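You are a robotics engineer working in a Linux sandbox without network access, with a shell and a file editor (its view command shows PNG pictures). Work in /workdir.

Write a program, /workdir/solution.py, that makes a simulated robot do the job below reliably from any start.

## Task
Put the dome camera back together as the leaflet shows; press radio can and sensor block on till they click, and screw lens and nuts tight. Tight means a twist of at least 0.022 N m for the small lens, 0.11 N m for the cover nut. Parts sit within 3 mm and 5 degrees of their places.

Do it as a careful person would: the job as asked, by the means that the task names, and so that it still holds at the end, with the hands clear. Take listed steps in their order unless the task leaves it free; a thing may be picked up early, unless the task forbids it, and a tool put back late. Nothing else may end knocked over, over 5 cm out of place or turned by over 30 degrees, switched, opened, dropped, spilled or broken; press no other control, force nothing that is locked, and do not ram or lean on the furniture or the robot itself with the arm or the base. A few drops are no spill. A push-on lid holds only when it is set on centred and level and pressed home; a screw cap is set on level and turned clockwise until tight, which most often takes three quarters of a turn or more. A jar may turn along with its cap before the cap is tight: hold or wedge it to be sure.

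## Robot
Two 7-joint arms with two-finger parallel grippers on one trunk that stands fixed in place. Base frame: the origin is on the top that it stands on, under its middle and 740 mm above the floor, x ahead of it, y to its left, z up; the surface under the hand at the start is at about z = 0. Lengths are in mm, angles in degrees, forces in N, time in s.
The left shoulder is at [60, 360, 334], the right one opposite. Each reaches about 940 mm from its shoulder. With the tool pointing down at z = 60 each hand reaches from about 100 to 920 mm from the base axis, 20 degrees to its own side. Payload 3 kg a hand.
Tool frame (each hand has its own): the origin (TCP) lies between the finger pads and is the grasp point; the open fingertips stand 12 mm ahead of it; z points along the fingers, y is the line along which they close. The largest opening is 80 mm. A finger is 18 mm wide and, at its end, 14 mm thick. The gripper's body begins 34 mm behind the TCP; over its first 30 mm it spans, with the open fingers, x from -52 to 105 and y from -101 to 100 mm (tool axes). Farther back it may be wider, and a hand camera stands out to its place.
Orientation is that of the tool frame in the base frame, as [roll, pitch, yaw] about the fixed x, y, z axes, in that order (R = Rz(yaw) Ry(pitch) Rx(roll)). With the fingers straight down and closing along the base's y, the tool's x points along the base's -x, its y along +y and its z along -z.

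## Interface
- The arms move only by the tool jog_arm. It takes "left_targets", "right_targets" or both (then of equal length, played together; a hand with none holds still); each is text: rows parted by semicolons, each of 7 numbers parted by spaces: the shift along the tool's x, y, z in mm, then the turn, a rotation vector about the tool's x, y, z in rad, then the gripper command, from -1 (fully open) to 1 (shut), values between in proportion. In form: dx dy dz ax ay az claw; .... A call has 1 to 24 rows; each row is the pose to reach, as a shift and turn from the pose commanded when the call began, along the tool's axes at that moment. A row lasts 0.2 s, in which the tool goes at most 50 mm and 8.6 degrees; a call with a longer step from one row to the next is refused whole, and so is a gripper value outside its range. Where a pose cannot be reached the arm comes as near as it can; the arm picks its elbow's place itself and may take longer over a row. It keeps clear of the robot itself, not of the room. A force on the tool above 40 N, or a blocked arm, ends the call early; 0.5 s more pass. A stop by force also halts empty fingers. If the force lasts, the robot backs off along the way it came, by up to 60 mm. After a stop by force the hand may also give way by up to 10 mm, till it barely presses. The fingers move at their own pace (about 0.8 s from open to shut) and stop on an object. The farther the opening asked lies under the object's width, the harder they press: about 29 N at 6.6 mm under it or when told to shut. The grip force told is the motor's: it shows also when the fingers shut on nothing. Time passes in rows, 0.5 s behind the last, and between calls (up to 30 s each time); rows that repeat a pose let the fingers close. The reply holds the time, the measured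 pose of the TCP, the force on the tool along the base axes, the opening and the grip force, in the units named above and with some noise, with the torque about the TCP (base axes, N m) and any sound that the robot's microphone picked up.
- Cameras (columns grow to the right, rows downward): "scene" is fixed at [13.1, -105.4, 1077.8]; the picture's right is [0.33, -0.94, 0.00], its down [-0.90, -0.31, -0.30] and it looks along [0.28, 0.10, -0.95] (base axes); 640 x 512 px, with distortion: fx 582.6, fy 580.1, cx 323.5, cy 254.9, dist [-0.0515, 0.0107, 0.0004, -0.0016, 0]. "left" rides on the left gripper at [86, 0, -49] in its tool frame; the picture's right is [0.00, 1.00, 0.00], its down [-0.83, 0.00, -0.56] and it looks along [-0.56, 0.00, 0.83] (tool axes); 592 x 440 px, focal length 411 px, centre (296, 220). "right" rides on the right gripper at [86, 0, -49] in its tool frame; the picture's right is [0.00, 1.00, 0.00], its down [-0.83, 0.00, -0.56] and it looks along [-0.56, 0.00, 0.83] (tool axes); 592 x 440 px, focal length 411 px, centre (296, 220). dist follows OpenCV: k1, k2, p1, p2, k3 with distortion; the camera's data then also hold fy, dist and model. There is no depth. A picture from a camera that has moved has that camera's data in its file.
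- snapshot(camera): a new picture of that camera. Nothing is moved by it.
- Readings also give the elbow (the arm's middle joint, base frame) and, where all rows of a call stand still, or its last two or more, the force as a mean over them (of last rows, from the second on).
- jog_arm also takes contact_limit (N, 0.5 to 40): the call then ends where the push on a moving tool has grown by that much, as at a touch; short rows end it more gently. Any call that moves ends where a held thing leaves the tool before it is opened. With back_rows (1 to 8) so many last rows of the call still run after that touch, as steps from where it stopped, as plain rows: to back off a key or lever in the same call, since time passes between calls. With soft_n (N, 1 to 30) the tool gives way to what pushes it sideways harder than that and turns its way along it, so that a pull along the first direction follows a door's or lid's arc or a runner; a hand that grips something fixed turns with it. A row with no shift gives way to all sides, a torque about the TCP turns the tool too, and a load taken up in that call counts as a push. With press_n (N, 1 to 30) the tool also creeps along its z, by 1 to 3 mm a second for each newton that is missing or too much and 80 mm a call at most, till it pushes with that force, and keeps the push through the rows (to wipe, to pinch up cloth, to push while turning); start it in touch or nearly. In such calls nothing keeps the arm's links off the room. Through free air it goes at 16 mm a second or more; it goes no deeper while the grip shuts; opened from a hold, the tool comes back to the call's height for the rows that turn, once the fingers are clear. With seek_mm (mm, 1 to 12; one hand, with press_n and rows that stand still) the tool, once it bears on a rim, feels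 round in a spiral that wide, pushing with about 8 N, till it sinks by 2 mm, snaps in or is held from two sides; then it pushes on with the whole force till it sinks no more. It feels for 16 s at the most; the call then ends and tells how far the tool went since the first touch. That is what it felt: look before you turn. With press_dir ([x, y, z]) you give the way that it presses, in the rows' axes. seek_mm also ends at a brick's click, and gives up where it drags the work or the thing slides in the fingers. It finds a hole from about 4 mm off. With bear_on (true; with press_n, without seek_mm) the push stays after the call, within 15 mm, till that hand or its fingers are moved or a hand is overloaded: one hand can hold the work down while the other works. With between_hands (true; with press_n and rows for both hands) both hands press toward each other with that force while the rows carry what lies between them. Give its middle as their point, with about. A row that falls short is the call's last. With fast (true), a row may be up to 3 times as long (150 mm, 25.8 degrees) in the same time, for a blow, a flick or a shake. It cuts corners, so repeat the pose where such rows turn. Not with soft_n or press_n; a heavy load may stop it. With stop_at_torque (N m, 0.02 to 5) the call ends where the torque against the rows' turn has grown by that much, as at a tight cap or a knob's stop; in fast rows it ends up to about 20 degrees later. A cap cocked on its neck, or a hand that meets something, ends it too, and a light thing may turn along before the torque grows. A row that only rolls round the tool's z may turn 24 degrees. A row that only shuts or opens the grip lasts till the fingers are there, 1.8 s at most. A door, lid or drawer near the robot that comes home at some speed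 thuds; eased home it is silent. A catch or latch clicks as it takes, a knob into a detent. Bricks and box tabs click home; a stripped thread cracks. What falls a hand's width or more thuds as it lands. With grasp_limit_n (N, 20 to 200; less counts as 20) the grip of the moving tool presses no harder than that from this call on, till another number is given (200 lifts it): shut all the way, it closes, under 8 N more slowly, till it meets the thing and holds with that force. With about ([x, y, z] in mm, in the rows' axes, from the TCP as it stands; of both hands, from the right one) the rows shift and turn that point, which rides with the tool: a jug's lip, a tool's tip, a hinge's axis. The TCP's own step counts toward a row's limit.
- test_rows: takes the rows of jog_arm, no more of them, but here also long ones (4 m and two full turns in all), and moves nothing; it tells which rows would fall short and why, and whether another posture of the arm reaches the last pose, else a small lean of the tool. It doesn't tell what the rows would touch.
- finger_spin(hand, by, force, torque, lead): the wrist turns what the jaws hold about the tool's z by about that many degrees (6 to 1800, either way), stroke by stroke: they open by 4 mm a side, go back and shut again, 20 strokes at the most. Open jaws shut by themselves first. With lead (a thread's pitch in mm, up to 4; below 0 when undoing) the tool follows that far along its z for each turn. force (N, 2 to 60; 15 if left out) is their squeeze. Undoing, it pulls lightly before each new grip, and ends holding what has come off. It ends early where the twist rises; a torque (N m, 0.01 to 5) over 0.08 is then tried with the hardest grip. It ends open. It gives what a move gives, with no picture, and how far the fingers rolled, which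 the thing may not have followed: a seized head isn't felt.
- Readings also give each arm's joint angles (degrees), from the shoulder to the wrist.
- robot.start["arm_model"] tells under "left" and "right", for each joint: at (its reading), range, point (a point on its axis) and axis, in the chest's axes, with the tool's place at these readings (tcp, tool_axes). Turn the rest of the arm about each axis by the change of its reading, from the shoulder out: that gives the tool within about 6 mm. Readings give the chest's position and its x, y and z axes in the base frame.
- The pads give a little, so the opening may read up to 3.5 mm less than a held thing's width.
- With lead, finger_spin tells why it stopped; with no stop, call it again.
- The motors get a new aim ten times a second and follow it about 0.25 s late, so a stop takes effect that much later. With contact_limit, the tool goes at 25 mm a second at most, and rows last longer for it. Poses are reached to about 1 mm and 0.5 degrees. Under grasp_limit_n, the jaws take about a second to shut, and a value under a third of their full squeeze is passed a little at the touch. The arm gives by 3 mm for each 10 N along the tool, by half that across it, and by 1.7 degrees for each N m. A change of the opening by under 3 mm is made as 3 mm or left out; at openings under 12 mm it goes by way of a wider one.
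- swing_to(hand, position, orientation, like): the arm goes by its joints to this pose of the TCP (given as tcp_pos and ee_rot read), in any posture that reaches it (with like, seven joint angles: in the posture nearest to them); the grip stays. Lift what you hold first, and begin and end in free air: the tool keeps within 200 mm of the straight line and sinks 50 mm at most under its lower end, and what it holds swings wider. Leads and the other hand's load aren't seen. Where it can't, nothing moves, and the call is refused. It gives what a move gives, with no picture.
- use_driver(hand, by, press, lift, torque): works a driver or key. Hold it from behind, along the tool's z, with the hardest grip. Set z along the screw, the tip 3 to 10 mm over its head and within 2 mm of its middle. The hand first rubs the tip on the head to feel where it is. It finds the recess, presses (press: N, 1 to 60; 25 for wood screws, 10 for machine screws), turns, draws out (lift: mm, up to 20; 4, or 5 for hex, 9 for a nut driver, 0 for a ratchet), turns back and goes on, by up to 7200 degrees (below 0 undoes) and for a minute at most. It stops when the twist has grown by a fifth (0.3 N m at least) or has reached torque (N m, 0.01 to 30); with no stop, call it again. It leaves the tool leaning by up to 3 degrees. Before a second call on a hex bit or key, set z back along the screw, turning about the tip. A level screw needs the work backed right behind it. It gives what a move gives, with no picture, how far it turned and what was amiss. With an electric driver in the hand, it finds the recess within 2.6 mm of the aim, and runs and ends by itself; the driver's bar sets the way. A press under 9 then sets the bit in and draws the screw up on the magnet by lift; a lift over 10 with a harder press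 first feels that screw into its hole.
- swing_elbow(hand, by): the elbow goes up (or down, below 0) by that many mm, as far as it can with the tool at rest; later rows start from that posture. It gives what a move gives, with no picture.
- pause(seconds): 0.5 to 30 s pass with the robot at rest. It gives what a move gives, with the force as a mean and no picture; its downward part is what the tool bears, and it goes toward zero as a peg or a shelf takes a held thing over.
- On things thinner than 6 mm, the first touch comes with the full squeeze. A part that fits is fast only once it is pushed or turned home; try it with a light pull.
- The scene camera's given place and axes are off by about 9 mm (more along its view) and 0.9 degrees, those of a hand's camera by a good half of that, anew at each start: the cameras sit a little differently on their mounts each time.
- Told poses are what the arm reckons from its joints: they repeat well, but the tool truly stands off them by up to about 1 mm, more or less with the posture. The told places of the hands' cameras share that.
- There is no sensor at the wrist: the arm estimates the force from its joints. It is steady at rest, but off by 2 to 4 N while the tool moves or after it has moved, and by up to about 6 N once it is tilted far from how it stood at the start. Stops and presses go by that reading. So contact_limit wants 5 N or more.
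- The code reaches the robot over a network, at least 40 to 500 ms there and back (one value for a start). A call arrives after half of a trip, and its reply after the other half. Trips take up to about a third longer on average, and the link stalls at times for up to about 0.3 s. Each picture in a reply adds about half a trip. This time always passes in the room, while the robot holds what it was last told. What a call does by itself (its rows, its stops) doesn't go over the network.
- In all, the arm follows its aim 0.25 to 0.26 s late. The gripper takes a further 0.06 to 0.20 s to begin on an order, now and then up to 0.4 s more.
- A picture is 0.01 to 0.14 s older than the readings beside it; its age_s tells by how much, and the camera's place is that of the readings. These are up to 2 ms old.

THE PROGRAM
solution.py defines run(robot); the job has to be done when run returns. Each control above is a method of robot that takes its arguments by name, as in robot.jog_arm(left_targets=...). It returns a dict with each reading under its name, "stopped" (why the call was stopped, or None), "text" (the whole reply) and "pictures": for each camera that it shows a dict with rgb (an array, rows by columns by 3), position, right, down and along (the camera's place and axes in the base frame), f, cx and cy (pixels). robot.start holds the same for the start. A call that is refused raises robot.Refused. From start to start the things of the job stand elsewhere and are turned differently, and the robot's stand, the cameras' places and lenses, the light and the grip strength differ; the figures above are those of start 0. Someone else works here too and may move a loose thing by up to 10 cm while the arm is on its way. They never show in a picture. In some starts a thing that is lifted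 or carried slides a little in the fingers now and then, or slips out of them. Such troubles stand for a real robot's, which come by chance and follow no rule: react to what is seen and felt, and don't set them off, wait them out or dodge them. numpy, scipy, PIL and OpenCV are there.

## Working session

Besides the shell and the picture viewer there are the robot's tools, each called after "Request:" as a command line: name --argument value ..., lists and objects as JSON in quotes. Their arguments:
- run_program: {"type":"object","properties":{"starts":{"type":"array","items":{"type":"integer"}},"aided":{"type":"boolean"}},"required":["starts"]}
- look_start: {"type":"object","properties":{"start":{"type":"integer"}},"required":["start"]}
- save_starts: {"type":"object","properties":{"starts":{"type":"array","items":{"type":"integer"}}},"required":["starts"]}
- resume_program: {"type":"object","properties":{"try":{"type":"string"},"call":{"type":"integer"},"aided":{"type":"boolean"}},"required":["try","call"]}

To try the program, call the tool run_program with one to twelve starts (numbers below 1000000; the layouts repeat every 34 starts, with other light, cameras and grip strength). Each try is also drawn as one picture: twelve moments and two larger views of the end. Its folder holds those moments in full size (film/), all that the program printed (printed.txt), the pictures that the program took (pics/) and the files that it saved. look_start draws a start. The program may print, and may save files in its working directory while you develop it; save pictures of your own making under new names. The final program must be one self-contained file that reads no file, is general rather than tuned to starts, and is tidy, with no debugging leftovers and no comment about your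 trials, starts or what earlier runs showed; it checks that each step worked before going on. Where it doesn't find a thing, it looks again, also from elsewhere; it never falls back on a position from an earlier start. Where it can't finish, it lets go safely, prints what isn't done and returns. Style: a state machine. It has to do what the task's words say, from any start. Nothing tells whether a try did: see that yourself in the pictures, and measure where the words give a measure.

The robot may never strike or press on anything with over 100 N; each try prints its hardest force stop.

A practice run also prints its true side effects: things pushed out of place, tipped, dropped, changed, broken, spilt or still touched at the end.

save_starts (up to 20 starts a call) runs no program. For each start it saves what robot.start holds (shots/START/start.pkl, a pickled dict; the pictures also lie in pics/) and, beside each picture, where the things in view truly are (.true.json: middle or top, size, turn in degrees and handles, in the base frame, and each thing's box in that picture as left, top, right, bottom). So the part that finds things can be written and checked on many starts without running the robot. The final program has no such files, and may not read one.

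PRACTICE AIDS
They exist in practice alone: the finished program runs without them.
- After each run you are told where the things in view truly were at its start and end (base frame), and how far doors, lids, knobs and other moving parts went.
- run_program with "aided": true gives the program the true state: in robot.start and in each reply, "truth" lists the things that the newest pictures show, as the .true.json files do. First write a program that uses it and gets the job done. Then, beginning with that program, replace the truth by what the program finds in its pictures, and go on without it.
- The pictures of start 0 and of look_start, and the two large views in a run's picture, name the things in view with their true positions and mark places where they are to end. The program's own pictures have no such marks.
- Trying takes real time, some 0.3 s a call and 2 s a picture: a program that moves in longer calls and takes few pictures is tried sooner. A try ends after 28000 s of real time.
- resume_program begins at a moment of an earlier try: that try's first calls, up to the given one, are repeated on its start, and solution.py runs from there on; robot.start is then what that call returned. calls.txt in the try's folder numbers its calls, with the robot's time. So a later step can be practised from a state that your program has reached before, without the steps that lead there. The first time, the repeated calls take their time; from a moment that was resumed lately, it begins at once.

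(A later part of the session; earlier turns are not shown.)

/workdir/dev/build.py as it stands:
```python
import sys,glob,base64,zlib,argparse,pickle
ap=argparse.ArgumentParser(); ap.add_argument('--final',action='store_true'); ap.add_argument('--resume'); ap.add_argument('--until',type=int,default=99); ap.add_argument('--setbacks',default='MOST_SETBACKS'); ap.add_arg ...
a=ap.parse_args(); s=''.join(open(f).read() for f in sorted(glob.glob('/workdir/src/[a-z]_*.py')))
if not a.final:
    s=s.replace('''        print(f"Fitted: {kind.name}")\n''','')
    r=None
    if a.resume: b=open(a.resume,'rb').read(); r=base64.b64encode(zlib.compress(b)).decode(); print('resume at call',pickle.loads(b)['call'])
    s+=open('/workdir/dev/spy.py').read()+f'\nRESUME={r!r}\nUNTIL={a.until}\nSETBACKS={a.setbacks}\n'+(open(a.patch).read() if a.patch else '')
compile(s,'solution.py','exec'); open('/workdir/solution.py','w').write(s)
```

Request:
run_program --starts '[18,52,86,19]' --aided true

```text
start 18: the program ran to its end; ended at 227 s after 110 calls; force stops 0; side effects: none; picture: runs/038_start18/film.png
truly, at the start (base frame, mm): power board middle [159.0, 231.0, 7.0], turned 0.0 degrees; desiccant block middle [166.0, 324.0, 6.0], turned 173.0 degrees; small loudspeaker middle [444.0, 111.0, 14.0], turned 108.0 degrees; brass spacer middle [158.0, -116.0, 10.0], turned 149.0 degrees; brass spacer middle [235.0, 103.0, 18.0], turned 145.0 degrees; brass spacer middle [250.0, 261.0, 18.0], turned -6.0 degrees; camera mainboard middle [339.0, 250.0, 20.0], turned -90.0 degrees; infrared ring middle [245.0, -140.0, 18.0], turned -90.0 degrees; lens hood middle [317.0, -186.0, 13.0], turned 117.0 degrees; black liner middle [385.0, -150.0, 20.0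], turned -90.0 degrees; clear bubble middle [469.0, -180.0, 27.0], turned -41.0 degrees; dome cover middle [389.0, -373.0, 30.0], turned -105.0 degrees; radio can middle [401.0, 79.0, 14.0], turned 156.0 degrees; sensor block middle [431.0, -34.0, 19.0], turned -150.0 degrees; small lens middle [444.0, 284.0, 17.0], turned -18.0 degrees; cover nut middle [222.0, -253.0, 15.0], turned -87.0 degrees
truly, at the end (base frame, mm): power board middle [159.0, 231.0, 7.0], turned 0.0 degrees; desiccant block middle [445.0, 180.0, 14.0], turned -33.0 degrees; small loudspeaker middle [444.0, 111.0, 14.0], turned 108.0 degrees; brass spacer middle [158.0, -116.0, 10.0], turned 149.0 degrees; brass spacer middle [235.0, 103.0, 18.0], turned 145.0 degrees; brass spacer middle [250.0, 261.0, 18.0], turned -6.0 degrees; camera mainboard middle [339.0, 250.0, 20.0], turned -90.0 degrees; infrared ring middle [245.0, -140.0, 18.0], turned -90.0 degrees; lens hood middle [317.0, -186.0, 13.0], turned 117.0 degrees; black liner middle [385.0, -150.0, 20.0], turned -90.0 degrees; clear bubble middle [469.0, -180.0, 27.0], turned -41.0 degrees; dome cover middle [389.0, -373.0, 30.0], turned -105.0 degrees; radio can middle [401.0, 79.0, 14.0], turned 156.0 degrees; sensor block middle [431.0, -34.0, 19.0], turned -150.0 degrees; small lens middle [444.0, 284.0, 17.0], turned -18.0 degrees; cover nut middle [222.0, -253.0, 15.0], turned -87.0 degrees
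done 0, calls 110, pics 26, clock 227, real 324

start 52: the program ran to its end; ended at 258 s after 113 calls; force stops 0; side effects: none; picture: runs/038_start52/film.png
truly, at the start (base frame, mm): power board middle [159.0, 231.0, 7.0], turned 0.0 degrees; desiccant block middle [167.0, 324.0, 6.0], turned 173.0 degrees; small loudspeaker middle [444.0, 111.0, 14.0], turned 108.0 degrees; brass spacer middle [158.0, -116.0, 10.0], turned 149.0 degrees; brass spacer middle [235.0, 103.0, 18.0], turned 145.0 degrees; brass spacer middle [250.0, 261.0, 18.0], turned -6.0 degrees; camera mainboard middle [339.0, 250.0, 20.0], turned -90.0 degrees; infrared ring middle [245.0, -140.0, 18.0], turned -90.0 degrees; lens hood middle [317.0, -186.0, 13.0], turned 117.0 degrees; black liner middle [385.0, -150.0, 20.0], turned -90.0 degrees; clear bubble middle [469.0, -180.0, 27.0], turned -41.0 degrees; dome cover middle [389.0, -373.0, 30.0], turned -105.0 degrees; radio can middle [401.0, 79.0, 14.0], turned 156.0 degrees; sensor block middle [431.0, -34.0, 19.0], turned -150.0 degrees; small lens middle [444.0, 284.0, 17.0], turned -18.0 degrees; cover nut middle [222.0, -253.0, 15.0], turned -87.0 degrees
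truly, at the end (base frame, mm): power board middle [159.0, 231.0, 7.0], turned 0.0 degrees; desiccant block middle [469.0, 36.0, 14.0], turned -31.0 degrees; small loudspeaker middle [444.0, 111.0, 14.0], turned 108.0 degrees; brass spacer middle [158.0, -116.0, 10.0], turned 149.0 degrees; brass spacer middle [235.0, 103.0, 18.0], turned 145.0 degrees; brass spacer middle [250.0, 261.0, 18.0], turned -6.0 degrees; camera mainboard middle [339.0, 250.0, 20.0], turned -90.0 degrees; infrared ring middle [245.0, -140.0, 18.0], turned -90.0 degrees; lens hood middle [317.0, -186.0, 13.0], turned 117.0 degrees; black liner middle [385.0, -150.0, 20.0], turned -90.0 degrees; clear bubble middle [469.0, -180.0, 27.0], turned -41.0 degrees; dome cover middle [389.0, -373.0, 30.0], turned -105.0 degrees; radio can middle [401.0, 79.0, 14.0], turned 156.0 degrees; sensor block middle [431.0, -34.0, 19.0], turned -150.0 degrees; small lens middle [444.0, 284.0, 17.0], turned -18.0 degrees; cover nut middle [222.0, -253.0, 15.0], turned -87.0 degrees
Setback in pick loudspeaker : the fingers did not close on the desiccant block
done 0, calls 113, pics 25, clock 258, real 352

start 86: the program ran to its end; ended at 255 s after 116 calls; force stops 0; side effects: none; picture: runs/038_start86/film.png
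truly, at the start (base frame, mm): power board middle [159.0, 231.0, 7.0], turned 0.0 degrees; desiccant block middle [167.0, 324.0, 6.0], turned 173.0 degrees; small loudspeaker middle [444.0, 111.0, 14.0], turned 108.0 degrees; brass spacer middle [158.0, -116.0, 10.0], turned 149.0 degrees; brass spacer middle [235.0, 103.0, 18.0], turned 145.0 degrees; brass spacer middle [250.0, 261.0, 18.0], turned -6.0 degrees; camera mainboard middle [339.0, 250.0, 20.0], turned -90.0 degrees; infrared ring middle [245.0, -140.0, 18.0], turned -90.0 degrees; lens hood middle [317.0, -186.0, 13.0], turned 117.0 degrees; black liner middle [385.0, -150.0, 20.0], turned -90.0 degrees; clear bubble middle [469.0, -180.0, 27.0], turned -41.0 degrees; dome cover middle [389.0, -373.0, 30.0], turned -105.0 degrees; radio can middle [401.0, 79.0, 14.0], turned 156.0 degrees; sensor block middle [431.0, -34.0, 19.0], turned -150.0 degrees; small lens middle [444.0, 284.0, 17.0], turned -18.0 degrees; cover nut middle [222.0, -253.0, 15.0], turned -87.0 degrees
truly, at the end (base frame, mm): power board middle [159.0, 231.0, 7.0], turned 0.0 degrees; desiccant block middle [471.0, 35.0, 14.0], turned -30.0 degrees; small loudspeaker middle [444.0, 111.0, 14.0], turned 108.0 degrees; brass spacer middle [158.0, -116.0, 10.0], turned 149.0 degrees; brass spacer middle [235.0, 103.0, 18.0], turned 145.0 degrees; brass spacer middle [250.0, 261.0, 18.0], turned -6.0 degrees; camera mainboard middle [339.0, 250.0, 20.0], turned -90.0 degrees; infrared ring middle [245.0, -140.0, 18.0], turned -90.0 degrees; lens hood middle [317.0, -186.0, 13.0], turned 117.0 degrees; black liner middle [385.0, -150.0, 20.0], turned -90.0 degrees; clear bubble middle [469.0, -180.0, 27.0], turned -41.0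 degrees; dome cover middle [389.0, -373.0, 30.0], turned -105.0 degrees; radio can middle [401.0, 79.0, 14.0], turned 156.0 degrees; sensor block middle [431.0, -34.0, 19.0], turned -150.0 degrees; small lens middle [444.0, 284.0, 17.0], turned -18.0 degrees; cover nut middle [222.0, -253.0, 15.0], turned -87.0 degrees
Setback in pick loudspeaker : the fingers did not close on the desiccant block
done 0, calls 116, pics 25, clock 255, real 341

start 19: the program ran to its end; ended at 297 s after 121 calls; force stops 0; side effects: none; picture: runs/038_start19/film.png
truly, at the start (base frame, mm): power board middle [177.0, 191.0, 12.0], turned -7.0 degrees; desiccant block middle [173.0, -94.0, 6.0], turned -28.0 degrees; small loudspeaker middle [382.0, 58.0, 14.0], turned -31.0 degrees; brass spacer middle [250.0, 176.0, 18.0], turned 6.0 degrees; brass spacer middle [170.0, -19.0, 6.0], turned -86.0 degrees; brass spacer middle [250.0, 294.0, 18.0], turned 36.0 degrees; camera mainboard middle [339.0, 200.0, 20.0], turned -90.0 degrees; infrared ring middle [245.0, -190.0, 18.0], turned -90.0 degrees; lens hood middle [310.0, -190.0, 13.0], turned -90.0 degrees; black liner middle [459.0, -203.0, 20.0], turned 97.0 degrees; clear bubble middle [467.0, -85.0, 27.0], turned -73.0 degrees; dome cover middle [436.0, -415.0, 30.0], turned -166.0 degrees; radio can middle [337.0, 93.0, 14.0], turned 140.0 degrees; sensor block middle [492.0, 64.0, 19.0], turned -49.0 degrees; small lens middle [440.0, 288.0, 17.0], turned 102.0 degrees; cover nut middle [191.0, -147.0, 15.0], turned 52.0 degrees
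truly, at the end (base frame, mm): power board middle [177.0, 191.0, 12.0], turned -7.0 degrees; desiccant block middle [173.0, -94.0, 6.0], turned -28.0 degrees; small loudspeaker middle [382.0, 58.0, 14.0], turned -31.0 degrees; brass spacer middle [250.0, 176.0, 18.0], turned 6.0 degrees; brass spacer middle [170.0, -19.0, 6.0], turned -86.0 degrees; brass spacer middle [250.0, 294.0, 18.0], turned 36.0 degrees; camera mainboard middle [339.0, 200.0, 20.0], turned -90.0 degrees; infrared ring middle [245.0, -190.0, 18.0], turned -90.0 degrees; lens hood middle [310.0, -190.0, 13.0], turned -90.0 degrees; black liner middle [459.0, -203.0, 20.0], turned 97.0 degrees; clear bubble middle [467.0, -85.0, 27.0], turned -73.0 degrees; dome cover middle [436.0, -415.0, 30.0], turned -166.0 degrees; radio can middle [337.0, 93.0, 14.0], turned 140.0 degrees; sensor block middle [492.0, 64.0, 19.0], turned -49.0 degrees; small lens middle [440.0, 288.0, 17.0], turned 102.0 degrees; cover nut middle [191.0, -147.0, 15.0], turned 52.0 degrees
Setback in pick loudspeaker : the fingers did not close on the cover nut
done 0, calls 121, pics 27, clock 297, real 419
```

```bash
cd /workdir; ls runs/038_start19; tail -40 runs/038_start19/log.txt | cut -c1-220; echo; tail -30 runs/038_start52/log.txt | cut -c1-220
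```

```text
calls.txt
film
film.png
log.txt
pics
printed.txt
solution.py
v001.pkl
v002.pkl
v003.pkl
v004.pkl
v005.pkl
v006.pkl
v007.pkl
v008.pkl
v009.pkl
v010.pkl
v011.pkl
v012.pkl
v013.pkl
v014.pkl
v015.pkl
v016.pkl
v017.pkl
v018.pkl
v019.pkl
v020.pkl
v021.pkl
v022.pkl
v023.pkl
v024.pkl
v025.pkl
v026.pkl
v027.pkl
  identify cover nut 1 [ 152.37 -312.36    9.78] y59.2 t90.0 0.59
  identify cover nut 1 [ 157.42 -322.89    9.75] y155.9 t90.0 0.7
  identify radio can 1 [ 153.61 -313.03   -0.  ] y0.9 t0.0 0.75
  identify small lens 1 [ 151.95 -323.2     8.88] y-152.2 t90.0 0.3
  recognised True cover nut [ 157.42 -322.89    9.75] y155.9 t90.0 0.7
  plan ('left', False, 1013, np.float64(70.0), 356, array([ 166.48, -287.9 ,   18.18]), array([-0.54,  0.  , -0.84]), 115, array([439.16,  10.8 ,  26.18]), array([-0.  , -0.54, -0.84]))
APPROACH [loudspeaker] real 346
  #98 257.4 swing r  p[ 277.2 -208.3  840.1] r[180.0, 35.0, -145.1] F[1.2, -0.9, -0.6] T[0.31, 0.01, 0.11] g80.0/0.1 
  #99 260.8 swing l  p[ 215.8 -287.2   93.9] r[-180.0, 33.0, 0.0] F[1.7, 0.6, -0.7] T[0.06, 0.2, 0.06] g80.0/0.0 
  #100 261.9 pause l {'seconds': 0.5} p[ 215.8 -287.2   93.9] r[-180.0, 32.9, 0.1] F[1.4, 0.6, -0.8] T[0.08, 0.16, 0.03] g80.0/0.0 
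  PIC v026
  recognised True cover nut [ 156.16 -322.62    9.74] y161.7 t90.0 0.62
  plan ('left', False, 1040, np.float64(70.0), 354, array([ 166.16, -288.32,   18.19]), array([-0.54,  0.  , -0.84]), 108, array([439.17,  12.45,  26.2 ]), array([-0.  , -0.54, -0.84]))
PICK [loudspeaker] real 375
  #102 272.5 jog_a l  p[ 215.8 -288.8   94.1] r[-180.0, 32.9, 0.1] F[1.9, -0.3, 0.5] T[0.15, 0.0, 0.17] g80.0/0.1 
  #103 274.0 jog_a l  p[ 179.8 -288.3   39.8] r[-179.9, 32.9, 0.1] F[1.6, 0.0, -0.6] T[0.06, 0.29, 0.21] g80.0/0.1 
  #104 275.4 jog_a l {'contact_limit': 6.0} p[ 168.8 -288.4   22.9] r[179.7, 33.3, -0.6] F[1.6, -0.5, 0.9] T[0.11, 0.17, 0.08] g80.0/0.0 
  #105 276.5 jog_a l {'contact_limit': 6.0} p[ 168.2 -287.8   21.3] r[180.0, 33.1, 0.0] F[1.8, -1.3, 0.2] T[0.01, 0.12, -0.11] g80.0/0.1 {'left hand out of reach, approached as far as the arm can': "row 3 (row 3: the arm
  #106 277.6 pause l {'seconds': 0.5} p[ 168.2 -287.9   21.4] r[180.0, 33.1, 0.0] F[1.6, -1.2, 0.2] T[0.0, 0.13, -0.1] g80.0/0.1 
  #107 278.9 jog_a l {'grasp_limit_n': 200} p[ 168.2 -288.    21.5] r[179.9, 33.1, -0.1] F[1.8, -1.6, 0.5] T[0.05, 0.15, -0.08] g13.3/41.2 
  #108 280.1 jog_a l  p[ 173.7 -288.1   30. ] r[179.9, 33.1, 0.0] F[1.8, -0.3, -1.4] T[0.04, 0.24, -0.05] g13.3/41.6 
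  #109 281.4 jog_a l  p[ 220.9 -287.9  103.7] r[180.0, 33.1, -0.1] F[0.5, -1.3, -2.4] T[0.14, 0.21, -0.03] g13.3/41.1 
CARRY [loudspeaker] real 394
   via [  4.  41.  49. 118.   0.  27. -87.] from [  38.   53.   39.   88.    0.   60. -112.] to [-25.  36.  58. 146.  -0.  -1. -67.]
  #110 283.2 swing l  p[ 402.  -153.2  116.9] r[177.2, 30.5, 49.2] F[0.3, -1.8, 0.1] T[0.08, -0.05, 0.05] g13.3/41.2 
  #111 284.9 swing l  p[439.5  12.9  99.8] r[-179.9, 33.1, 89.8] F[0.3, -1.5, 0.0] T[0.05, 0.04, 0.08] g13.3/41.5 
SET_DOWN [loudspeaker] real 401
  #112 285.9 pause l {'seconds': 0.5} p[439.4  12.8  99.6] r[-179.9, 33.1, 89.7] F[0.4, -1.6, -0.2] T[0.06, 0.02, 0.06] g13.3/41.0 
  PIC v027
   bare True
  #114 287.2 jog_a l  p[439.7  13.2  40.5] r[179.8, 32.9, 90.4] F[-1.4, -0.3, 0.3] T[0.08, 0.04, 0.16] g13.3/41.2 
  #115 288.9 jog_a l {'contact_limit': 5} p[438.8  12.3  29.6] r[179.8, 32.9, 89.9] F[-0.4, -0.7, 1.7] T[0.02, 0.08, 0.29] g13.3/40.7 {'stopped': "stopped in row 6 (left hand): the force on the tool changed by as much as
  #116 289.9 jog_a l  p[438.8  12.3  29.6] r[179.8, 32.9, 89.9] F[-0.5, -0.5, 1.1] T[0.05, 0.08, 0.28] g27.3/0.1 
  #117 291.1 jog_a l  p[438.6  12.6  41.7] r[179.8, 32.9, 89.9] F[-0.1, 0.6, -0.7] T[-0.15, 0.09, 0.0] g27.3/0.1 
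  #118 292.0 jog_a l  p[437.9  12.5  93.6] r[179.8, 32.8, 89.9] F[-0.5, -0.9, -0.3] T[-0.18, -0.01, 0.17] g27.3/0.0 
  #119 293.2 jog_a l  p[438.9  12.3  93.7] r[-179.8, 33.1, 90.3] F[0.0, -0.3, -0.6] T[-0.14, 0.13, 0.14] g79.7/0.1 
ONCE [loudspeaker] real 415
FINISH [loudspeaker] real 415
  #120 296.6 swing l  p[276.4 210.  839.9] r[-179.7, 35.1, 144.9] F[1.5, 0.0, 0.0] T[-0.08, 0.35, 0.08] g79.7/0.1 
  #121 297.3 swing r  p[ 277.3 -208.3  840.1] r[180.0, 35.0, -145.1] F[0.0, -0.8, -0.1] T[0.26, -0.11, 0.1] g80.0/0.1 

  plan ('right', False, 915, np.float64(33.3), 349, array([163.94, 292.41,  17.7 ]), array([-0.47,  0.27, -0.84]), 74, array([458.6 ,  43.12,  25.72]), array([ 0.47, -0.27, -0.84]))
PICK [loudspeaker] real 313
  #92 227.1 jog_a r  p[207.1 267.6  94.4] r[-180.0, 32.9, -30.3] F[-1.2, 2.8, -1.5] T[-0.28, 0.05, 0.17] g43.3/0.1 
  #93 228.7 jog_a r  p[175.4 285.   39.5] r[179.9, 33.0, -29.7] F[0.4, -0.7, -1.3] T[0.1, 0.08, 0.18] g43.3/0.0 
  #94 230.1 jog_a r {'contact_limit': 6.0} p[166.2 290.8  22.3] r[179.9, 33.0, -30.2] F[0.4, -1.6, -0.7] T[0.27, -0.04, -0.04] g43.3/0.1 
  #95 231.7 jog_a r {'contact_limit': 6.0} p[164.9 292.2  18.7] r[-179.7, 33.2, -30.0] F[1.1, 0.1, 1.0] T[-0.03, 0.07, 0.06] g43.3/0.0 {'stopped': "stopped in row 3 (right hand): the force on the tool changed by as much 
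  #96 232.8 pause r {'seconds': 0.5} p[164.9 292.2  18.7] r[-179.7, 33.2, -30.0] F[1.2, 0.0, 0.9] T[-0.02, 0.08, 0.05] g43.3/0.0 
  #97 234.5 jog_a r {'grasp_limit_n': 200} p[164.9 292.1  18.5] r[-179.7, 33.1, -30.1] F[0.8, -0.1, -0.9] T[0.1, 0.12, -0.07] g28.9/30.6 
  #98 235.8 jog_a r  p[169.3 289.5  26.8] r[-179.7, 33.1, -30.0] F[-0.9, 0.9, -2.7] T[-0.08, 0.03, -0.04] g28.9/30.9 
  #99 237.2 jog_a r  p[211.  265.3 100.7] r[-179.8, 33.1, -30.1] F[-0.6, 0.0, -1.9] T[-0.02, 0.08, 0.04] g28.9/30.8 
CARRY [loudspeaker] real 330
   via [ 55.  27.  17.  94. -10.  60. -24.] from [ 25.  48.  49. 111.  -2.  31. -86.] to [105.  41. -53. 127.  -4.  26.  94.]
  #100 239.7 swing r  p[297.6 272.4 252.3] r[-178.9, -0.4, -81.2] F[-1.3, -0.1, -1.6] T[-0.03, -0.23, -0.05] g28.9/30.6 
  #101 241.1 swing r  p[346.7 324.9 318.4] r[-167.7, 22.3, -99.7] F[-0.3, -0.8, -1.3] T[0.19, -0.36, 0.13] g28.9/30.8 
  #102 242.5 swing r  p[372.9 349.9 439.1] r[-174.4, 51.1, -117.8] F[-1.0, 1.0, -2.1] T[0.13, -0.38, -0.08] g28.9/30.8 
  #103 245.1 swing r  p[458.1  44.3  98.7] r[-179.8, 33.1, 149.9] F[-0.8, 1.2, -1.0] T[-0.25, -0.17, -0.08] g28.9/30.9 
SET_DOWN [loudspeaker] real 338
  #104 246.2 pause r {'seconds': 0.5} p[458.1  44.7  98.8] r[-179.8, 33.1, 150.0] F[-0.5, 0.9, -0.8] T[-0.23, -0.12, -0.08] g28.9/31.2 
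  PIC v025
   bare True
  #106 247.6 jog_a r  p[458.7  43.5  40.1] r[179.9, 32.9, 150.3] F[-0.7, -0.2, -1.1] T[-0.15, -0.17, 0.11] g28.9/31.2 
  #107 249.6 jog_a r {'contact_limit': 5} p[458.7  42.9  26.8] r[180.0, 32.9, 149.8] F[0.4, 0.1, 0.3] T[-0.01, -0.04, 0.17] g28.9/30.8 {'stopped': "stopped in row 6 (right hand): the force on the tool changed by as much 
  #108 250.6 jog_a r  p[458.7  42.9  26.7] r[180.0, 32.9, 149.8] F[0.4, 0.2, -0.2] T[-0.02, -0.03, 0.16] g42.6/0.0 
  #109 251.8 jog_a r  p[459.1  42.7  38.8] r[180.0, 32.9, 149.8] F[1.0, -0.5, -2.2] T[-0.13, -0.02, -0.05] g42.6/0.1 
  #110 252.8 jog_a r  p[458.4  41.6  94.2] r[179.9, 32.8, 149.9] F[-0.5, -0.2, -2.6] T[-0.18, -0.32, 0.0] g42.6/0.1 
  #111 254.0 jog_a r  p[458.5  41.7  94. ] r[-180.0, 32.9, 149.9] F[-0.5, 0.0, -2.7] T[-0.21, -0.34, -0.01] g79.8/0.0 
ONCE [loudspeaker] real 348
FINISH [loudspeaker] real 348
  #112 254.9 swing l  p[276.1 209.4 840.5] r[179.9, 34.9, 144.9] F[-0.8, 1.1, 2.6] T[0.0, 0.08, 0.09] g80.2/0.0 
  #113 258.0 swing r  p[ 276.  -207.6  839.7] r[-180.0, 34.9, -145.1] F[0.8, 1.3, -1.0] T[0.04, -0.06, 0.15] g79.8/0.2 
```

```bash
cd /workdir/dev; python3 build.py; rm -rf ../src_old9; cp -r ../src ../src_old9; wc -l ../solution.py
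```

```text
2370 ../solution.py
```

Request:
run_program --starts '[56,59,61,63,64,66,67,121]' --aided true

```text
start 56: the program ran to its end; ended at 1560 s after 857 calls; force stops 0; side effects: none; picture: runs/039_start56/film.png
truly, at the start (base frame, mm): power board middle [157.0, 183.0, 7.0], turned -114.0 degrees; desiccant block middle [276.0, 52.0, 14.0], turned -111.0 degrees; small loudspeaker middle [477.0, 94.0, 14.0], turned -92.0 degrees; brass spacer middle [176.0, -122.0, 10.0], turned -117.0 degrees; brass spacer middle [201.0, 109.0, 18.0], turned -7.0 degrees; brass spacer middle [219.0, 272.0, 18.0], turned -30.0 degrees; camera mainboard middle [339.0, 200.0, 20.0], turned -90.0 degrees; infrared ring middle [245.0, -190.0, 18.0], turned -90.0 degrees; lens hood middle [518.0, -314.0, 13.0], turned 160.0 degrees; black liner middle [385.0, -200.0, 20.0], turned -90.0 degrees; clear bubble middle [466.0, -139.0, 27.0], turned 1.0 degrees; dome cover middle [384.0, -403.0, 30.0], turned 20.0 degrees; radio can middle [403.0, 88.0, 14.0], turned 139.0 degrees; sensor block middle [443.0, -48.0, 19.0], turned -45.0 degrees; small lens middle [366.0, 286.0, 17.0], turned 30.0 degrees; cover nut middle [114.0, -136.0, 7.0], turned -114.0 degrees
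truly, at the end (base frame, mm): infrared ring middle [304.0, -53.0, 56.0], turned -61.0 degrees; lens hood middle [304.0, -53.0, 63.0], turned -119.0 degrees; black liner middle [304.0, -53.0, 47.0], turned -61.0 degrees; clear bubble middle [303.0, -54.0, 70.0], turned 11.0 degrees; dome cover middle [303.0, -53.0, 44.0], turned -91.0 degrees; small lens middle [304.0, -53.0, 62.0], turned 11.0 degrees; cover nut middle [364.0, -55.0, 63.0], turned -159.0 degrees; cover nut middle [267.0, -102.0, 63.0], turned 0.0 degrees; cover nut middle [270.0, -2.0, 63.0], turned -109.0 degrees
Setback in carry mainboard : the right arm was stopped: stopped (right hand): the held thing left the tool; the commanded pose is now the m
done 18, calls 856, pics 108, clock 1560, real 3483

start 59: the program ran to its end; ended at 1738 s after 872 calls; force stops 0; side effects: none; picture: runs/039_start59/film.png
truly, at the start (base frame, mm): power board middle [146.0, 103.0, 7.0], turned -92.0 degrees; desiccant block middle [200.0, 80.0, 14.0], turned -106.0 degrees; small loudspeaker middle [413.0, -169.0, 14.0], turned -170.0 degrees; brass spacer middle [141.0, 12.0, 10.0], turned -155.0 degrees; brass spacer middle [192.0, 200.0, 18.0], turned -159.0 degrees; brass spacer middle [256.0, 202.0, 18.0], turned 151.0 degrees; camera mainboard middle [339.0, 100.0, 20.0], turned -90.0 degrees; infrared ring middle [245.0, -290.0, 18.0], turned -90.0 degrees; lens hood middle [319.0, -329.0, 13.0], turned 1.0 degrees; black liner middle [451.0, -361.0, 20.0], turned -141.0 degrees; clear bubble middle [471.0, -165.0, 27.0], turned 91.0 degrees; dome cover middle [350.0, -537.0, 30.0], turned -177.0 degrees; radio can middle [496.0, 28.0, 14.0], turned -30.0 degrees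; sensor block middle [368.0, -35.0, 19.0], turned 31.0 degrees; small lens middle [369.0, 183.0, 17.0], turned -128.0 degrees; cover nut middle [200.0, -342.0, 15.0], turned -55.0 degrees
truly, at the end (base frame, mm): camera mainboard middle [310.0, -155.0, 39.0], turned -91.0 degrees; infrared ring middle [301.0, -156.0, 56.0], turned -1.0 degrees; lens hood middle [301.0, -155.0, 63.0], turned 0.0 degrees; black liner middle [300.0, -156.0, 47.0], turned -126.0 degrees; clear bubble middle [301.0, -155.0, 70.0], turned 60.0 degrees; dome cover middle [301.0, -155.0, 44.0], turned -91.0 degrees; small lens middle [301.0, -155.0, 62.0], turned -144.0 degrees; cover nut middle [265.0, -204.0, 63.0], turned 156.0 degrees; cover nut middle [267.0, -104.0, 63.0], turned 116.0 degrees; cover nut middle [362.0, -156.0, 63.0], turned 161.0 degrees
done 18, calls 871, pics 117, clock 1738, real 3557

start 61: the program ran to its end; ended at 1378 s after 777 calls; force stops 0; side effects: none; picture: runs/039_start61/film.png
truly, at the start (base frame, mm): power board middle [181.0, 226.0, 13.0], turned 52.0 degrees; desiccant block middle [195.0, 91.0, 14.0], turned 77.0 degrees; small loudspeaker middle [452.0, -86.0, 14.0], turned -92.0 degrees; brass spacer middle [147.0, -156.0, 10.0], turned -37.0 degrees; brass spacer middle [162.0, 143.0, 10.0], turned 18.0 degrees; brass spacer middle [221.0, 288.0, 18.0], turned 59.0 degrees; camera mainboard middle [339.0, 200.0, 20.0], turned -90.0 degrees; infrared ring middle [245.0, -190.0, 18.0], turned -90.0 degrees; lens hood middle [497.0, -334.0, 13.0], turned -50.0 degrees; black liner middle [385.0, -200.0, 20.0], turned -90.0 degrees; clear bubble middle [470.0, -200.0, 27.0], turned -90.0 degrees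; dome cover middle [385.0, -345.0, 30.0], turned -90.0 degrees; radio can middle [478.0, 40.0, 14.0], turned 165.0 degrees; sensor block middle [416.0, 95.0, 19.0], turned 95.0 degrees; small lens middle [411.0, 308.0, 17.0], turned 150.0 degrees; cover nut middle [248.0, -297.0, 15.0], turned 162.0 degrees
truly, at the end (base frame, mm): camera mainboard middle [309.0, -56.0, 39.0], turned -90.0 degrees; infrared ring middle [300.0, -57.0, 56.0], turned -59.0 degrees; lens hood middle [300.0, -56.0, 63.0], turned 43.0 degrees; black liner middle [301.0, -57.0, 47.0], turned -45.0 degrees; clear bubble middle [301.0, -57.0, 70.0], turned -45.0 degrees; dome cover middle [301.0, -56.0, 44.0], turned -90.0 degrees; small lens middle [301.0, -56.0, 62.0], turned 153.0 degrees; cover nut middle [265.0, -6.0, 63.0], turned 4.0 degrees; cover nut middle [266.0, -106.0, 63.0], turned -128.0 degrees; cover nut middle [361.0, -56.0, 63.0], turned -152.0 degrees
done 18, calls 777, pics 107, clock 1378, real 3202

start 63: the program ran to its end; ended at 1744 s after 860 calls; force stops 0; side effects: none; picture: runs/039_start63/film.png
truly, at the start (base frame, mm): power board middle [167.0, 195.0, 11.0], turned 56.0 degrees; desiccant block middle [192.0, 362.0, 14.0], turned 18.0 degrees; small loudspeaker middle [440.0, 10.0, 14.0], turned 114.0 degrees; brass spacer middle [250.0, 236.0, 18.0], turned 11.0 degrees; brass spacer middle [171.0, 5.0, 10.0], turned 27.0 degrees; brass spacer middle [234.0, 338.0, 18.0], turned -178.0 degrees; camera mainboard middle [339.0, 250.0, 20.0], turned -90.0 degrees; infrared ring middle [245.0, -140.0, 18.0], turned -90.0 degrees; lens hood middle [327.0, -155.0, 13.0], turned -104.0 degrees; black liner middle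 [385.0, -150.0, 20.0], turned -90.0 degrees; clear bubble middle [470.0, -150.0, 27.0], turned -90.0 degrees; dome cover middle [429.0, -325.0, 30.0], turned 81.0 degrees; radio can middle [501.0, 206.0, 14.0], turned -10.0 degrees; sensor block middle [425.0, -39.0, 19.0], turned -9.0 degrees; small lens middle [502.0, 293.0, 17.0], turned 11.0 degrees; cover nut middle [281.0, -202.0, 15.0], turned -63.0 degrees
truly, at the end (base frame, mm): infrared ring middle [300.0, -7.0, 56.0], turned -60.0 degrees; lens hood middle [300.0, -6.0, 63.0], turned -120.0 degrees; black liner middle [299.0, -6.0, 47.0], turned -60.0 degrees; clear bubble middle [300.0, -6.0, 70.0], turned -85.0 degrees; dome cover middle [299.0, -6.0, 44.0], turned -90.0 degrees; small lens middle [299.0, -6.0, 62.0], turned -76.0 degrees; cover nut middle [264.0, 44.0, 63.0], turned -104.0 degrees; cover nut middle [360.0, -6.0, 63.0], turned -97.0 degrees; cover nut middle [265.0, -56.0, 63.0], turned 52.0 degrees
done 18, calls 858, pics 124, clock 1744, real 3550

start 64: the program ran to its end; ended at 2732 s after 1330 calls; force stops 1, the hardest at 52 N; side effects: none; picture: runs/039_start64/film.png
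truly, at the start (base frame, mm): power board middle [131.0, -34.0, 12.0], turned 75.0 degrees; desiccant block middle [141.0, 64.0, 14.0], turned 141.0 degrees; small loudspeaker middle [398.0, 111.0, 14.0], turned -49.0 degrees; brass spacer middle [19.0, 81.0, 10.0], turned 53.0 degrees; brass spacer middle [4.0, 159.0, 10.0], turned -169.0 degrees; brass spacer middle [219.0, 260.0, 18.0], turned -104.0 degrees; camera mainboard middle [289.0, 150.0, 20.0], turned -90.0 degrees; infrared ring middle [195.0, -240.0, 18.0], turned -90.0 degrees; lens hood middle [278.0, -315.0, 13.0], turned -125.0 degrees; black liner middle [335.0, -250.0, 20.0], turned -90.0 degrees; clear bubble middle [420.0, -250.0, 27.0], turned -90.0 degrees; dome cover middle [378.0, -475.0, 30.0], turned -175.0 degrees; radio can middle [416.0, -54.0, 14.0], turned 161.0 degrees; sensor block middle [370.0, -92.0, 19.0], turned -160.0 degrees; small lens middle [452.0, 206.0, 17.0], turned 16.0 degrees; cover nut middle [55.0, -193.0, 7.0], turned 139.0 degrees
truly, at the end (base frame, mm): infrared ring middle [251.0, -106.0, 56.0], turned -89.0 degrees; lens hood middle [251.0, -106.0, 63.0], turned -138.0 degrees; black liner middle [251.0, -105.0, 47.0], turned -127.0 degrees; clear bubble middle [251.0, -105.0, 70.0], turned -135.0 degrees; dome cover middle [251.0, -105.0, 44.0], turned -90.0 degrees; small lens middle [251.0, -106.0, 62.0], turned -15.0 degrees; cover nut middle [312.0, -105.0, 63.0], turned 91.0 degrees; cover nut middle [216.0, -55.0, 63.0], turned -56.0 degrees; dome camera leaflet middle [593.0, -124.0, 133.0], turned -88.0 degrees; green kit board middle [305.0, -105.0, 10.0], turned -90.0 degrees; dome base middle [251.0, -105.0, 38.0], turned -90.0 degrees
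Setback in pick desiccant block : the fingers met something beside the desiccant block
Setback in inspect brass spacer : the right hand was stopped: out of reach
Setback in pick brass spacer : the left hand was stopped: out of reach
Setback in recover brass spacer : the left hand was stopped: out of reach
Setback in recover brass spacer : the left hand was stopped: out of reach
Setback in recover brass spacer : the left hand was stopped: out of reach
Setback in recover brass spacer : the left hand was stopped: out of reach
Setback in recover brass spacer : the left hand was stopped: out of reach
Setback in unblock cover nut : no grasp fits the cover nut
Setback in unblock cover nut : no grasp fits the cover nut
Setback in unblock cover nut : no grasp fits the cover nut
Setback in unblock cover nut : no grasp fits the cover nut
Setback in unblock cover nut : no grasp fits the cover nut
Setback in unblock cover nut : no grasp fits the cover nut
Setback in search cover nut : the cover nut is not in sight
Setback in unblock cover nut : no grasp fits the cover nut
Setback in unblock cover nut : no grasp fits the cover nut
Setback in approach cover nut : the right arm was stopped: stopped (right hand): the force on the tool passed its limit at 52 N (the readings 
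done 17, calls 1325, pics 222, clock 2731, real 4594

start 66: the program ran to its end; ended at 2012 s after 956 calls; force stops 0; side effects: none; picture: runs/039_start66/film.png
truly, at the start (base frame, mm): power board middle [146.0, 138.0, 7.0], turned -78.0 degrees; desiccant block middle [179.0, -287.0, 11.0], turned 97.0 degrees; small loudspeaker middle [337.0, 1.0, 14.0], turned 113.0 degrees; brass spacer middle [238.0, -19.0, 18.0], turned 52.0 degrees; brass spacer middle [157.0, 9.0, 10.0], turned -7.0 degrees; brass spacer middle [212.0, 229.0, 18.0], turned -74.0 degrees; camera mainboard middle [339.0, 100.0, 20.0], turned -90.0 degrees; infrared ring middle [245.0, -290.0, 18.0], turned -90.0 degrees; lens hood middle [310.0, -290.0, 13.0], turned -90.0 degrees; black liner middle [451.0, -151.0, 20.0], turned -86.0 degrees; clear bubble middle [436.0, -267.0, 27.0], turned -69.0 degrees; dome cover middle [335.0, -538.0, 30.0], turned -124.0 degrees; radio can middle [399.0, -38.0, 14.0], turned 78.0 degrees; sensor block middle [479.0, -14.0, 19.0], turned -143.0 degrees; small lens middle [435.0, 207.0, 17.0], turned 95.0 degrees; cover nut middle [192.0, -326.0, 15.0], turned -67.0 degrees
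truly, at the end (base frame, mm): camera mainboard middle [309.0, -154.0, 39.0], turned -90.0 degrees; infrared ring middle [300.0, -155.0, 56.0], turned -30.0 degrees; lens hood middle [300.0, -155.0, 63.0], turned -91.0 degrees; black liner middle [300.0, -155.0, 47.0], turned -91.0 degrees; clear bubble middle [300.0, -155.0, 70.0], turned -78.0 degrees; dome cover middle [300.0, -155.0, 44.0], turned -90.0 degrees; small lens middle [301.0, -155.0, 62.0], turned 84.0 degrees; cover nut middle [265.0, -105.0, 63.0], turned -176.0 degrees; cover nut middle [361.0, -154.0, 63.0], turned 167.0 degrees; cover nut middle [266.0, -204.0, 63.0], turned -104.0 degrees
Setback in pick brass spacer : the right hand was stopped: stopped in row 3 (right hand): the held thing left the tool; the commanded pose is
Setback in carry cover nut : the right arm was stopped: stopped (right hand): the held thing left the tool; the commanded pose is now the m
done 18, calls 956, pics 127, clock 2011, real 3948

start 67: the program ran to its end; ended at 1509 s after 797 calls; force stops 0; side effects: none; picture: runs/039_start67/film.png
truly, at the start (base frame, mm): power board middle [178.0, 207.0, 12.0], turned 174.0 degrees; desiccant block middle [251.0, 247.0, 14.0], turned -171.0 degrees; small loudspeaker middle [425.0, 4.0, 14.0], turned 72.0 degrees; brass spacer middle [194.0, 271.0, 18.0], turned -157.0 degrees; brass spacer middle [198.0, 133.0, 18.0], turned -105.0 degrees; brass spacer middle [214.0, 423.0, 18.0], turned 9.0 degrees; camera mainboard middle [339.0, 300.0, 20.0], turned -90.0 degrees; infrared ring middle [245.0, -90.0, 18.0], turned -90.0 degrees; lens hood middle [310.0, -90.0, 13.0], turned -90.0 degrees; black liner middle [383.0, -113.0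, 20.0], turned -131.0 degrees; clear bubble middle [470.0, -100.0, 27.0], turned -90.0 degrees; dome cover middle [359.0, -337.0, 30.0], turned -120.0 degrees; radio can middle [507.0, 243.0, 14.0], turned -69.0 degrees; sensor block middle [458.0, 178.0, 19.0], turned -128.0 degrees; small lens middle [490.0, 335.0, 17.0], turned 53.0 degrees; cover nut middle [181.0, -13.0, 9.0], turned 41.0 degrees
truly, at the end (base frame, mm): infrared ring middle [301.0, 44.0, 56.0], turned -60.0 degrees; lens hood middle [301.0, 45.0, 63.0], turned -60.0 degrees; black liner middle [301.0, 45.0, 47.0], turned -122.0 degrees; clear bubble middle [301.0, 44.0, 70.0], turned -57.0 degrees; dome cover middle [301.0, 44.0, 44.0], turned -91.0 degrees; small lens middle [302.0, 44.0, 62.0], turned 55.0 degrees; cover nut middle [266.0, -5.0, 63.0], turned 10.0 degrees; cover nut middle [362.0, 43.0, 63.0], turned 169.0 degrees; cover nut middle [267.0, 95.0, 63.0], turned 77.0 degrees
done 18, calls 797, pics 109, clock 1509, real 3333

start 121: the program ran to its end; ended at 2252 s after 1194 calls; force stops 0; side effects: none; picture: runs/039_start121/film.png
truly, at the start (base frame, mm): power board middle [177.0, 191.0, 12.0], turned -7.0 degrees; desiccant block middle [173.0, -94.0, 6.0], turned -28.0 degrees; small loudspeaker middle [382.0, 58.0, 14.0], turned -31.0 degrees; brass spacer middle [250.0, 176.0, 18.0], turned 6.0 degrees; brass spacer middle [170.0, -19.0, 6.0], turned -86.0 degrees; brass spacer middle [250.0, 294.0, 18.0], turned 36.0 degrees; camera mainboard middle [339.0, 200.0, 20.0], turned -90.0 degrees; infrared ring middle [245.0, -190.0, 18.0], turned -90.0 degrees; lens hood middle [310.0, -190.0, 13.0], turned -90.0 degrees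; black liner middle [459.0, -203.0, 20.0], turned 97.0 degrees; clear bubble middle [467.0, -85.0, 27.0], turned -73.0 degrees; dome cover middle [436.0, -415.0, 30.0], turned -166.0 degrees; radio can middle [337.0, 93.0, 14.0], turned 140.0 degrees; sensor block middle [492.0, 64.0, 19.0], turned -49.0 degrees; small lens middle [440.0, 288.0, 17.0], turned 102.0 degrees; cover nut middle [191.0, -147.0, 15.0], turned 52.0 degrees
truly, at the end (base frame, mm): infrared ring middle [301.0, -54.0, 56.0], turned -59.0 degrees; lens hood middle [302.0, -54.0, 63.0], turned -105.0 degrees; black liner middle [302.0, -54.0, 47.0], turned 103.0 degrees; clear bubble middle [302.0, -54.0, 70.0], turned -73.0 degrees; dome cover middle [302.0, -54.0, 44.0], turned -90.0 degrees; small lens middle [302.0, -54.0, 62.0], turned 103.0 degrees; cover nut middle [362.0, -54.0, 63.0], turned 25.0 degrees; cover nut middle [267.0, -4.0, 63.0], turned 3.0 degrees; cover nut middle [149.0, -322.0, 10.0], turned -145.0 degrees; dome base middle [301.0, -54.0, 38.0], turned -90.0 degrees; green kit board middle [355.0, -55.0, 10.0], turned -90.0 degrees
Setback in pick cover nut : the fingers did not close on the cover nut
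Setback in unblock cover nut : no grasp fits the cover nut
Setback in unblock cover nut : no grasp fits the cover nut
Setback in inspect cover nut : no hand can look at the cover nut
Setback in unblock cover nut : no grasp fits the cover nut
Setback in unblock cover nut : no grasp fits the cover nut
Setback in search cover nut : the cover nut is not in sight
Setback in unblock cover nut : no grasp fits the cover nut
Setback in unblock cover nut : no grasp fits the cover nut
Setback in unblock cover nut : no grasp fits the cover nut
done 17, calls 1194, pics 208, clock 2252, real 3887
```

```bash
cd /workdir; cat dev/lg.sh; grep -n "cover nut" runs/039_start121/log.txt | grep -v identify | cut -c1-230 | sed -n 1,200p | tail -130
```

```text
#!/bin/bash
# lg.sh dir from-regex to-regex
awk -v a="$2" -v b="$3" '$0~a{f=1} f&&b!=""&&$0~b{print;exit} f' /workdir/runs/$1/log.txt | sed -E "s/'stopped': ['\"](stopped in row [0-9]+)? ?(\([a-z ]*\))?:? ?(.{0,45})[^}]*(, 'heard'[^}]*)\}/STOP \3 \4}/; s/'stopped': ['\"](stopped in row [0-9]+)? ?(\([a-z ]*\))?:? ?(.{0,45})[^}]*/STOP \3/; s/\{'seconds': 0.5\}//; s/array//g; s/'contact_limit'/cl/" | grep -v "pause" | if [ -z "$FULL" ]; then sed -E "s/ r\[[^]]*\]//; s/ T\[[^]]*\]//"; else cat; fi | cut -c1-${W:-210}
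1431:SEARCH [cover nut] real 3031
1437:CHOOSE [cover nut] real 3046
1438:INSPECT [cover nut] real 3046
1450:  recognised False cover nut [ 303.58 -185.21    8.05] y40.1 t80.5 0.4
1451:SEARCH [cover nut] real 3065
1460:CHOOSE [cover nut] real 3083
1461:INSPECT [cover nut] real 3083
1467:  recognised False cover nut [314.87 164.03  13.  ] y-64.1 t45.6 0.3
1468:SEARCH [cover nut] real 3094
1474:CHOOSE [cover nut] real 3103
1475:INSPECT [cover nut] real 3103
1482:  recognised False cover nut [ 605.86 -251.84    9.65] y-9.8 t90.0 0.63
1483:SEARCH [cover nut] real 3118
1493:CHOOSE [cover nut] real 3139
1494:INSPECT [cover nut] real 3139
1507:  recognised False cover nut [204.51 -96.7    7.06] y-97.8 t95.3 0.31
1508:SEARCH [cover nut] real 3162
1515:CHOOSE [cover nut] real 3172
1516:INSPECT [cover nut] real 3172
1525:  recognised False cover nut [ 46.95 -26.18   5.64] y-121.7 t49.8 0.31
1526:SEARCH [cover nut] real 3187
1534:CHOOSE [cover nut] real 3200
1535:INSPECT [cover nut] real 3200
1548:  recognised False cover nut [ 234.23 -195.25   17.77] y146.6 t90.0 0.38
1549:SEARCH [cover nut] real 3223
1555:CHOOSE [cover nut] real 3235
1556:INSPECT [cover nut] real 3235
1562:  recognised True cover nut [ 176.85 -342.44    9.7 ] y-52.6 t90.0 0.63
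1564:APPROACH [cover nut] real 3264
1569:  recognised True cover nut [ 176.8  -341.99    9.71] y-52.4 t90.0 0.68
1571:PICK [cover nut] real 3291
1578:  SETBACK the fingers did not close on the cover nut
1579:RECOVER [cover nut] real 3308
1584:CHOOSE [cover nut] real 3320
1585:INSPECT [cover nut] real 3320
1592:  recognised True cover nut [ 153.4  -328.25    9.72] y177.7 t90.0 0.63
1594:UNBLOCK [cover nut] real 3341
1595:  SETBACK no grasp fits the cover nut
1596:RECOVER [cover nut] real 3341
1597:CHOOSE [cover nut] real 3341
1598:INSPECT [cover nut] real 3341
1604:  recognised True cover nut [ 152.09 -329.21    9.8 ] y-144.3 t90.0 0.83
1606:UNBLOCK [cover nut] real 3366
1607:  SETBACK no grasp fits the cover nut
1608:RECOVER [cover nut] real 3366
1609:CHOOSE [cover nut] real 3366
1610:SEARCH [cover nut] real 3366
1615:CHOOSE [cover nut] real 3380
1616:INSPECT [cover nut] real 3380
1629:  recognised False cover nut [ 233.63 -195.73   17.8 ] y126.0 t90.0 0.33
1630:SEARCH [cover nut] real 3400
1636:CHOOSE [cover nut] real 3409
1637:INSPECT [cover nut] real 3409
1638:  SETBACK no hand can look at the cover nut
1639:RECOVER [cover nut] real 3410
1640:CHOOSE [cover nut] real 3410
1641:SEARCH [cover nut] real 3410
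1646:CHOOSE [cover nut] real 3419
1647:INSPECT [cover nut] real 3419
1653:  recognised True cover nut [ 153.52 -328.24    9.77] y-178.5 t90.0 0.72
1655:UNBLOCK [cover nut] real 3439
1656:  SETBACK no grasp fits the cover nut
1657:RECOVER [cover nut] real 3439
1658:CHOOSE [cover nut] real 3439
1659:INSPECT [cover nut] real 3439
1665:  recognised True cover nut [ 151.99 -329.34    9.75] y-168.3 t90.0 0.72
1667:UNBLOCK [cover nut] real 3464
1668:  SETBACK no grasp fits the cover nut
1669:RECOVER [cover nut] real 3464
1670:CHOOSE [cover nut] real 3464
1671:SEARCH [cover nut] real 3464
1680:CHOOSE [cover nut] real 3483
1681:INSPECT [cover nut] real 3483
1694:  recognised False cover nut [ 302.58 -188.78    4.42] y62.4 t85.7 0.37
1695:SEARCH [cover nut] real 3503
1701:CHOOSE [cover nut] real 3514
1702:INSPECT [cover nut] real 3514
1715:  recognised False cover nut [ 184.81 -251.72    7.8 ] y11.6 t52.3 0.21
1716:SEARCH [cover nut] real 3537
1728:CHOOSE [cover nut] real 3561
1729:INSPECT [cover nut] real 3561
1740:  recognised False cover nut [ 209.32 -448.24   12.22] y1.6 t37.6 0.42
1741:SEARCH [cover nut] real 3586
1756:CHOOSE [cover nut] real 3622
1757:INSPECT [cover nut] real 3622
1769:  recognised False cover nut [204.45   4.28   7.57] y-90.4 t95.7 0.22
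1770:SEARCH [cover nut] real 3639
1780:  SETBACK the cover nut is not in sight
1781:RECOVER [cover nut] real 3660
1782:CHOOSE [cover nut] real 3660
1783:SEARCH [cover nut] real 3660
1793:CHOOSE [cover nut] real 3675
1794:INSPECT [cover nut] real 3675
1807:  recognised False cover nut [204.4  -96.8    5.15] y-80.0 t92.1 0.32
1808:SEARCH [cover nut] real 3694
1813:CHOOSE [cover nut] real 3702
1814:INSPECT [cover nut] real 3702
1826:  recognised False cover nut [ 313.22 -184.18    7.05] y-39.1 t95.5 0.38
1827:SEARCH [cover nut] real 3719
1832:CHOOSE [cover nut] real 3727
1833:INSPECT [cover nut] real 3727
1844:  recognised False cover nut [206.65 323.76   0.49] y-11.0 t24.7 0.27
1845:SEARCH [cover nut] real 3743
1851:CHOOSE [cover nut] real 3751
1852:INSPECT [cover nut] real 3751
1865:  recognised False cover nut [ 191.61 -215.45   17.59] y107.7 t90.0 0.17
1866:SEARCH [cover nut] real 3771
1872:CHOOSE [cover nut] real 3781
1873:INSPECT [cover nut] real 3781
1879:  recognised False cover nut [ 262.73 -113.82   17.8 ] y60.0 t90.0 0.16
1880:SEARCH [cover nut] real 3791
1887:CHOOSE [cover nut] real 3800
1888:INSPECT [cover nut] real 3800
1894:  recognised True cover nut [ 153.41 -328.04    9.78] y-148.6 t90.0 0.8
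1896:UNBLOCK [cover nut] real 3818
1897:  SETBACK no grasp fits the cover nut
1898:RECOVER [cover nut] real 3818
1899:CHOOSE [cover nut] real 3818
1900:INSPECT [cover nut] real 3818
1906:  recognised True cover nut [ 152.06 -329.33    9.75] y-168.7 t90.0 0.81
1908:UNBLOCK [cover nut] real 3843
1909:  SETBACK no grasp fits the cover nut
1910:RECOVER [cover nut] real 3843
1911:CHOOSE [cover nut] real 3843
1912:SEARCH [cover nut] real 3843
1925:CHOOSE [cover nut] real 3866
1926:INSPECT [cover nut] real 3866
1932:  recognised True cover nut [ 153.68 -327.92    9.8 ] y-144.0 t90.0 0.73
1934:UNBLOCK [cover nut] real 3887
1935:  SETBACK no grasp fits the cover nut
```

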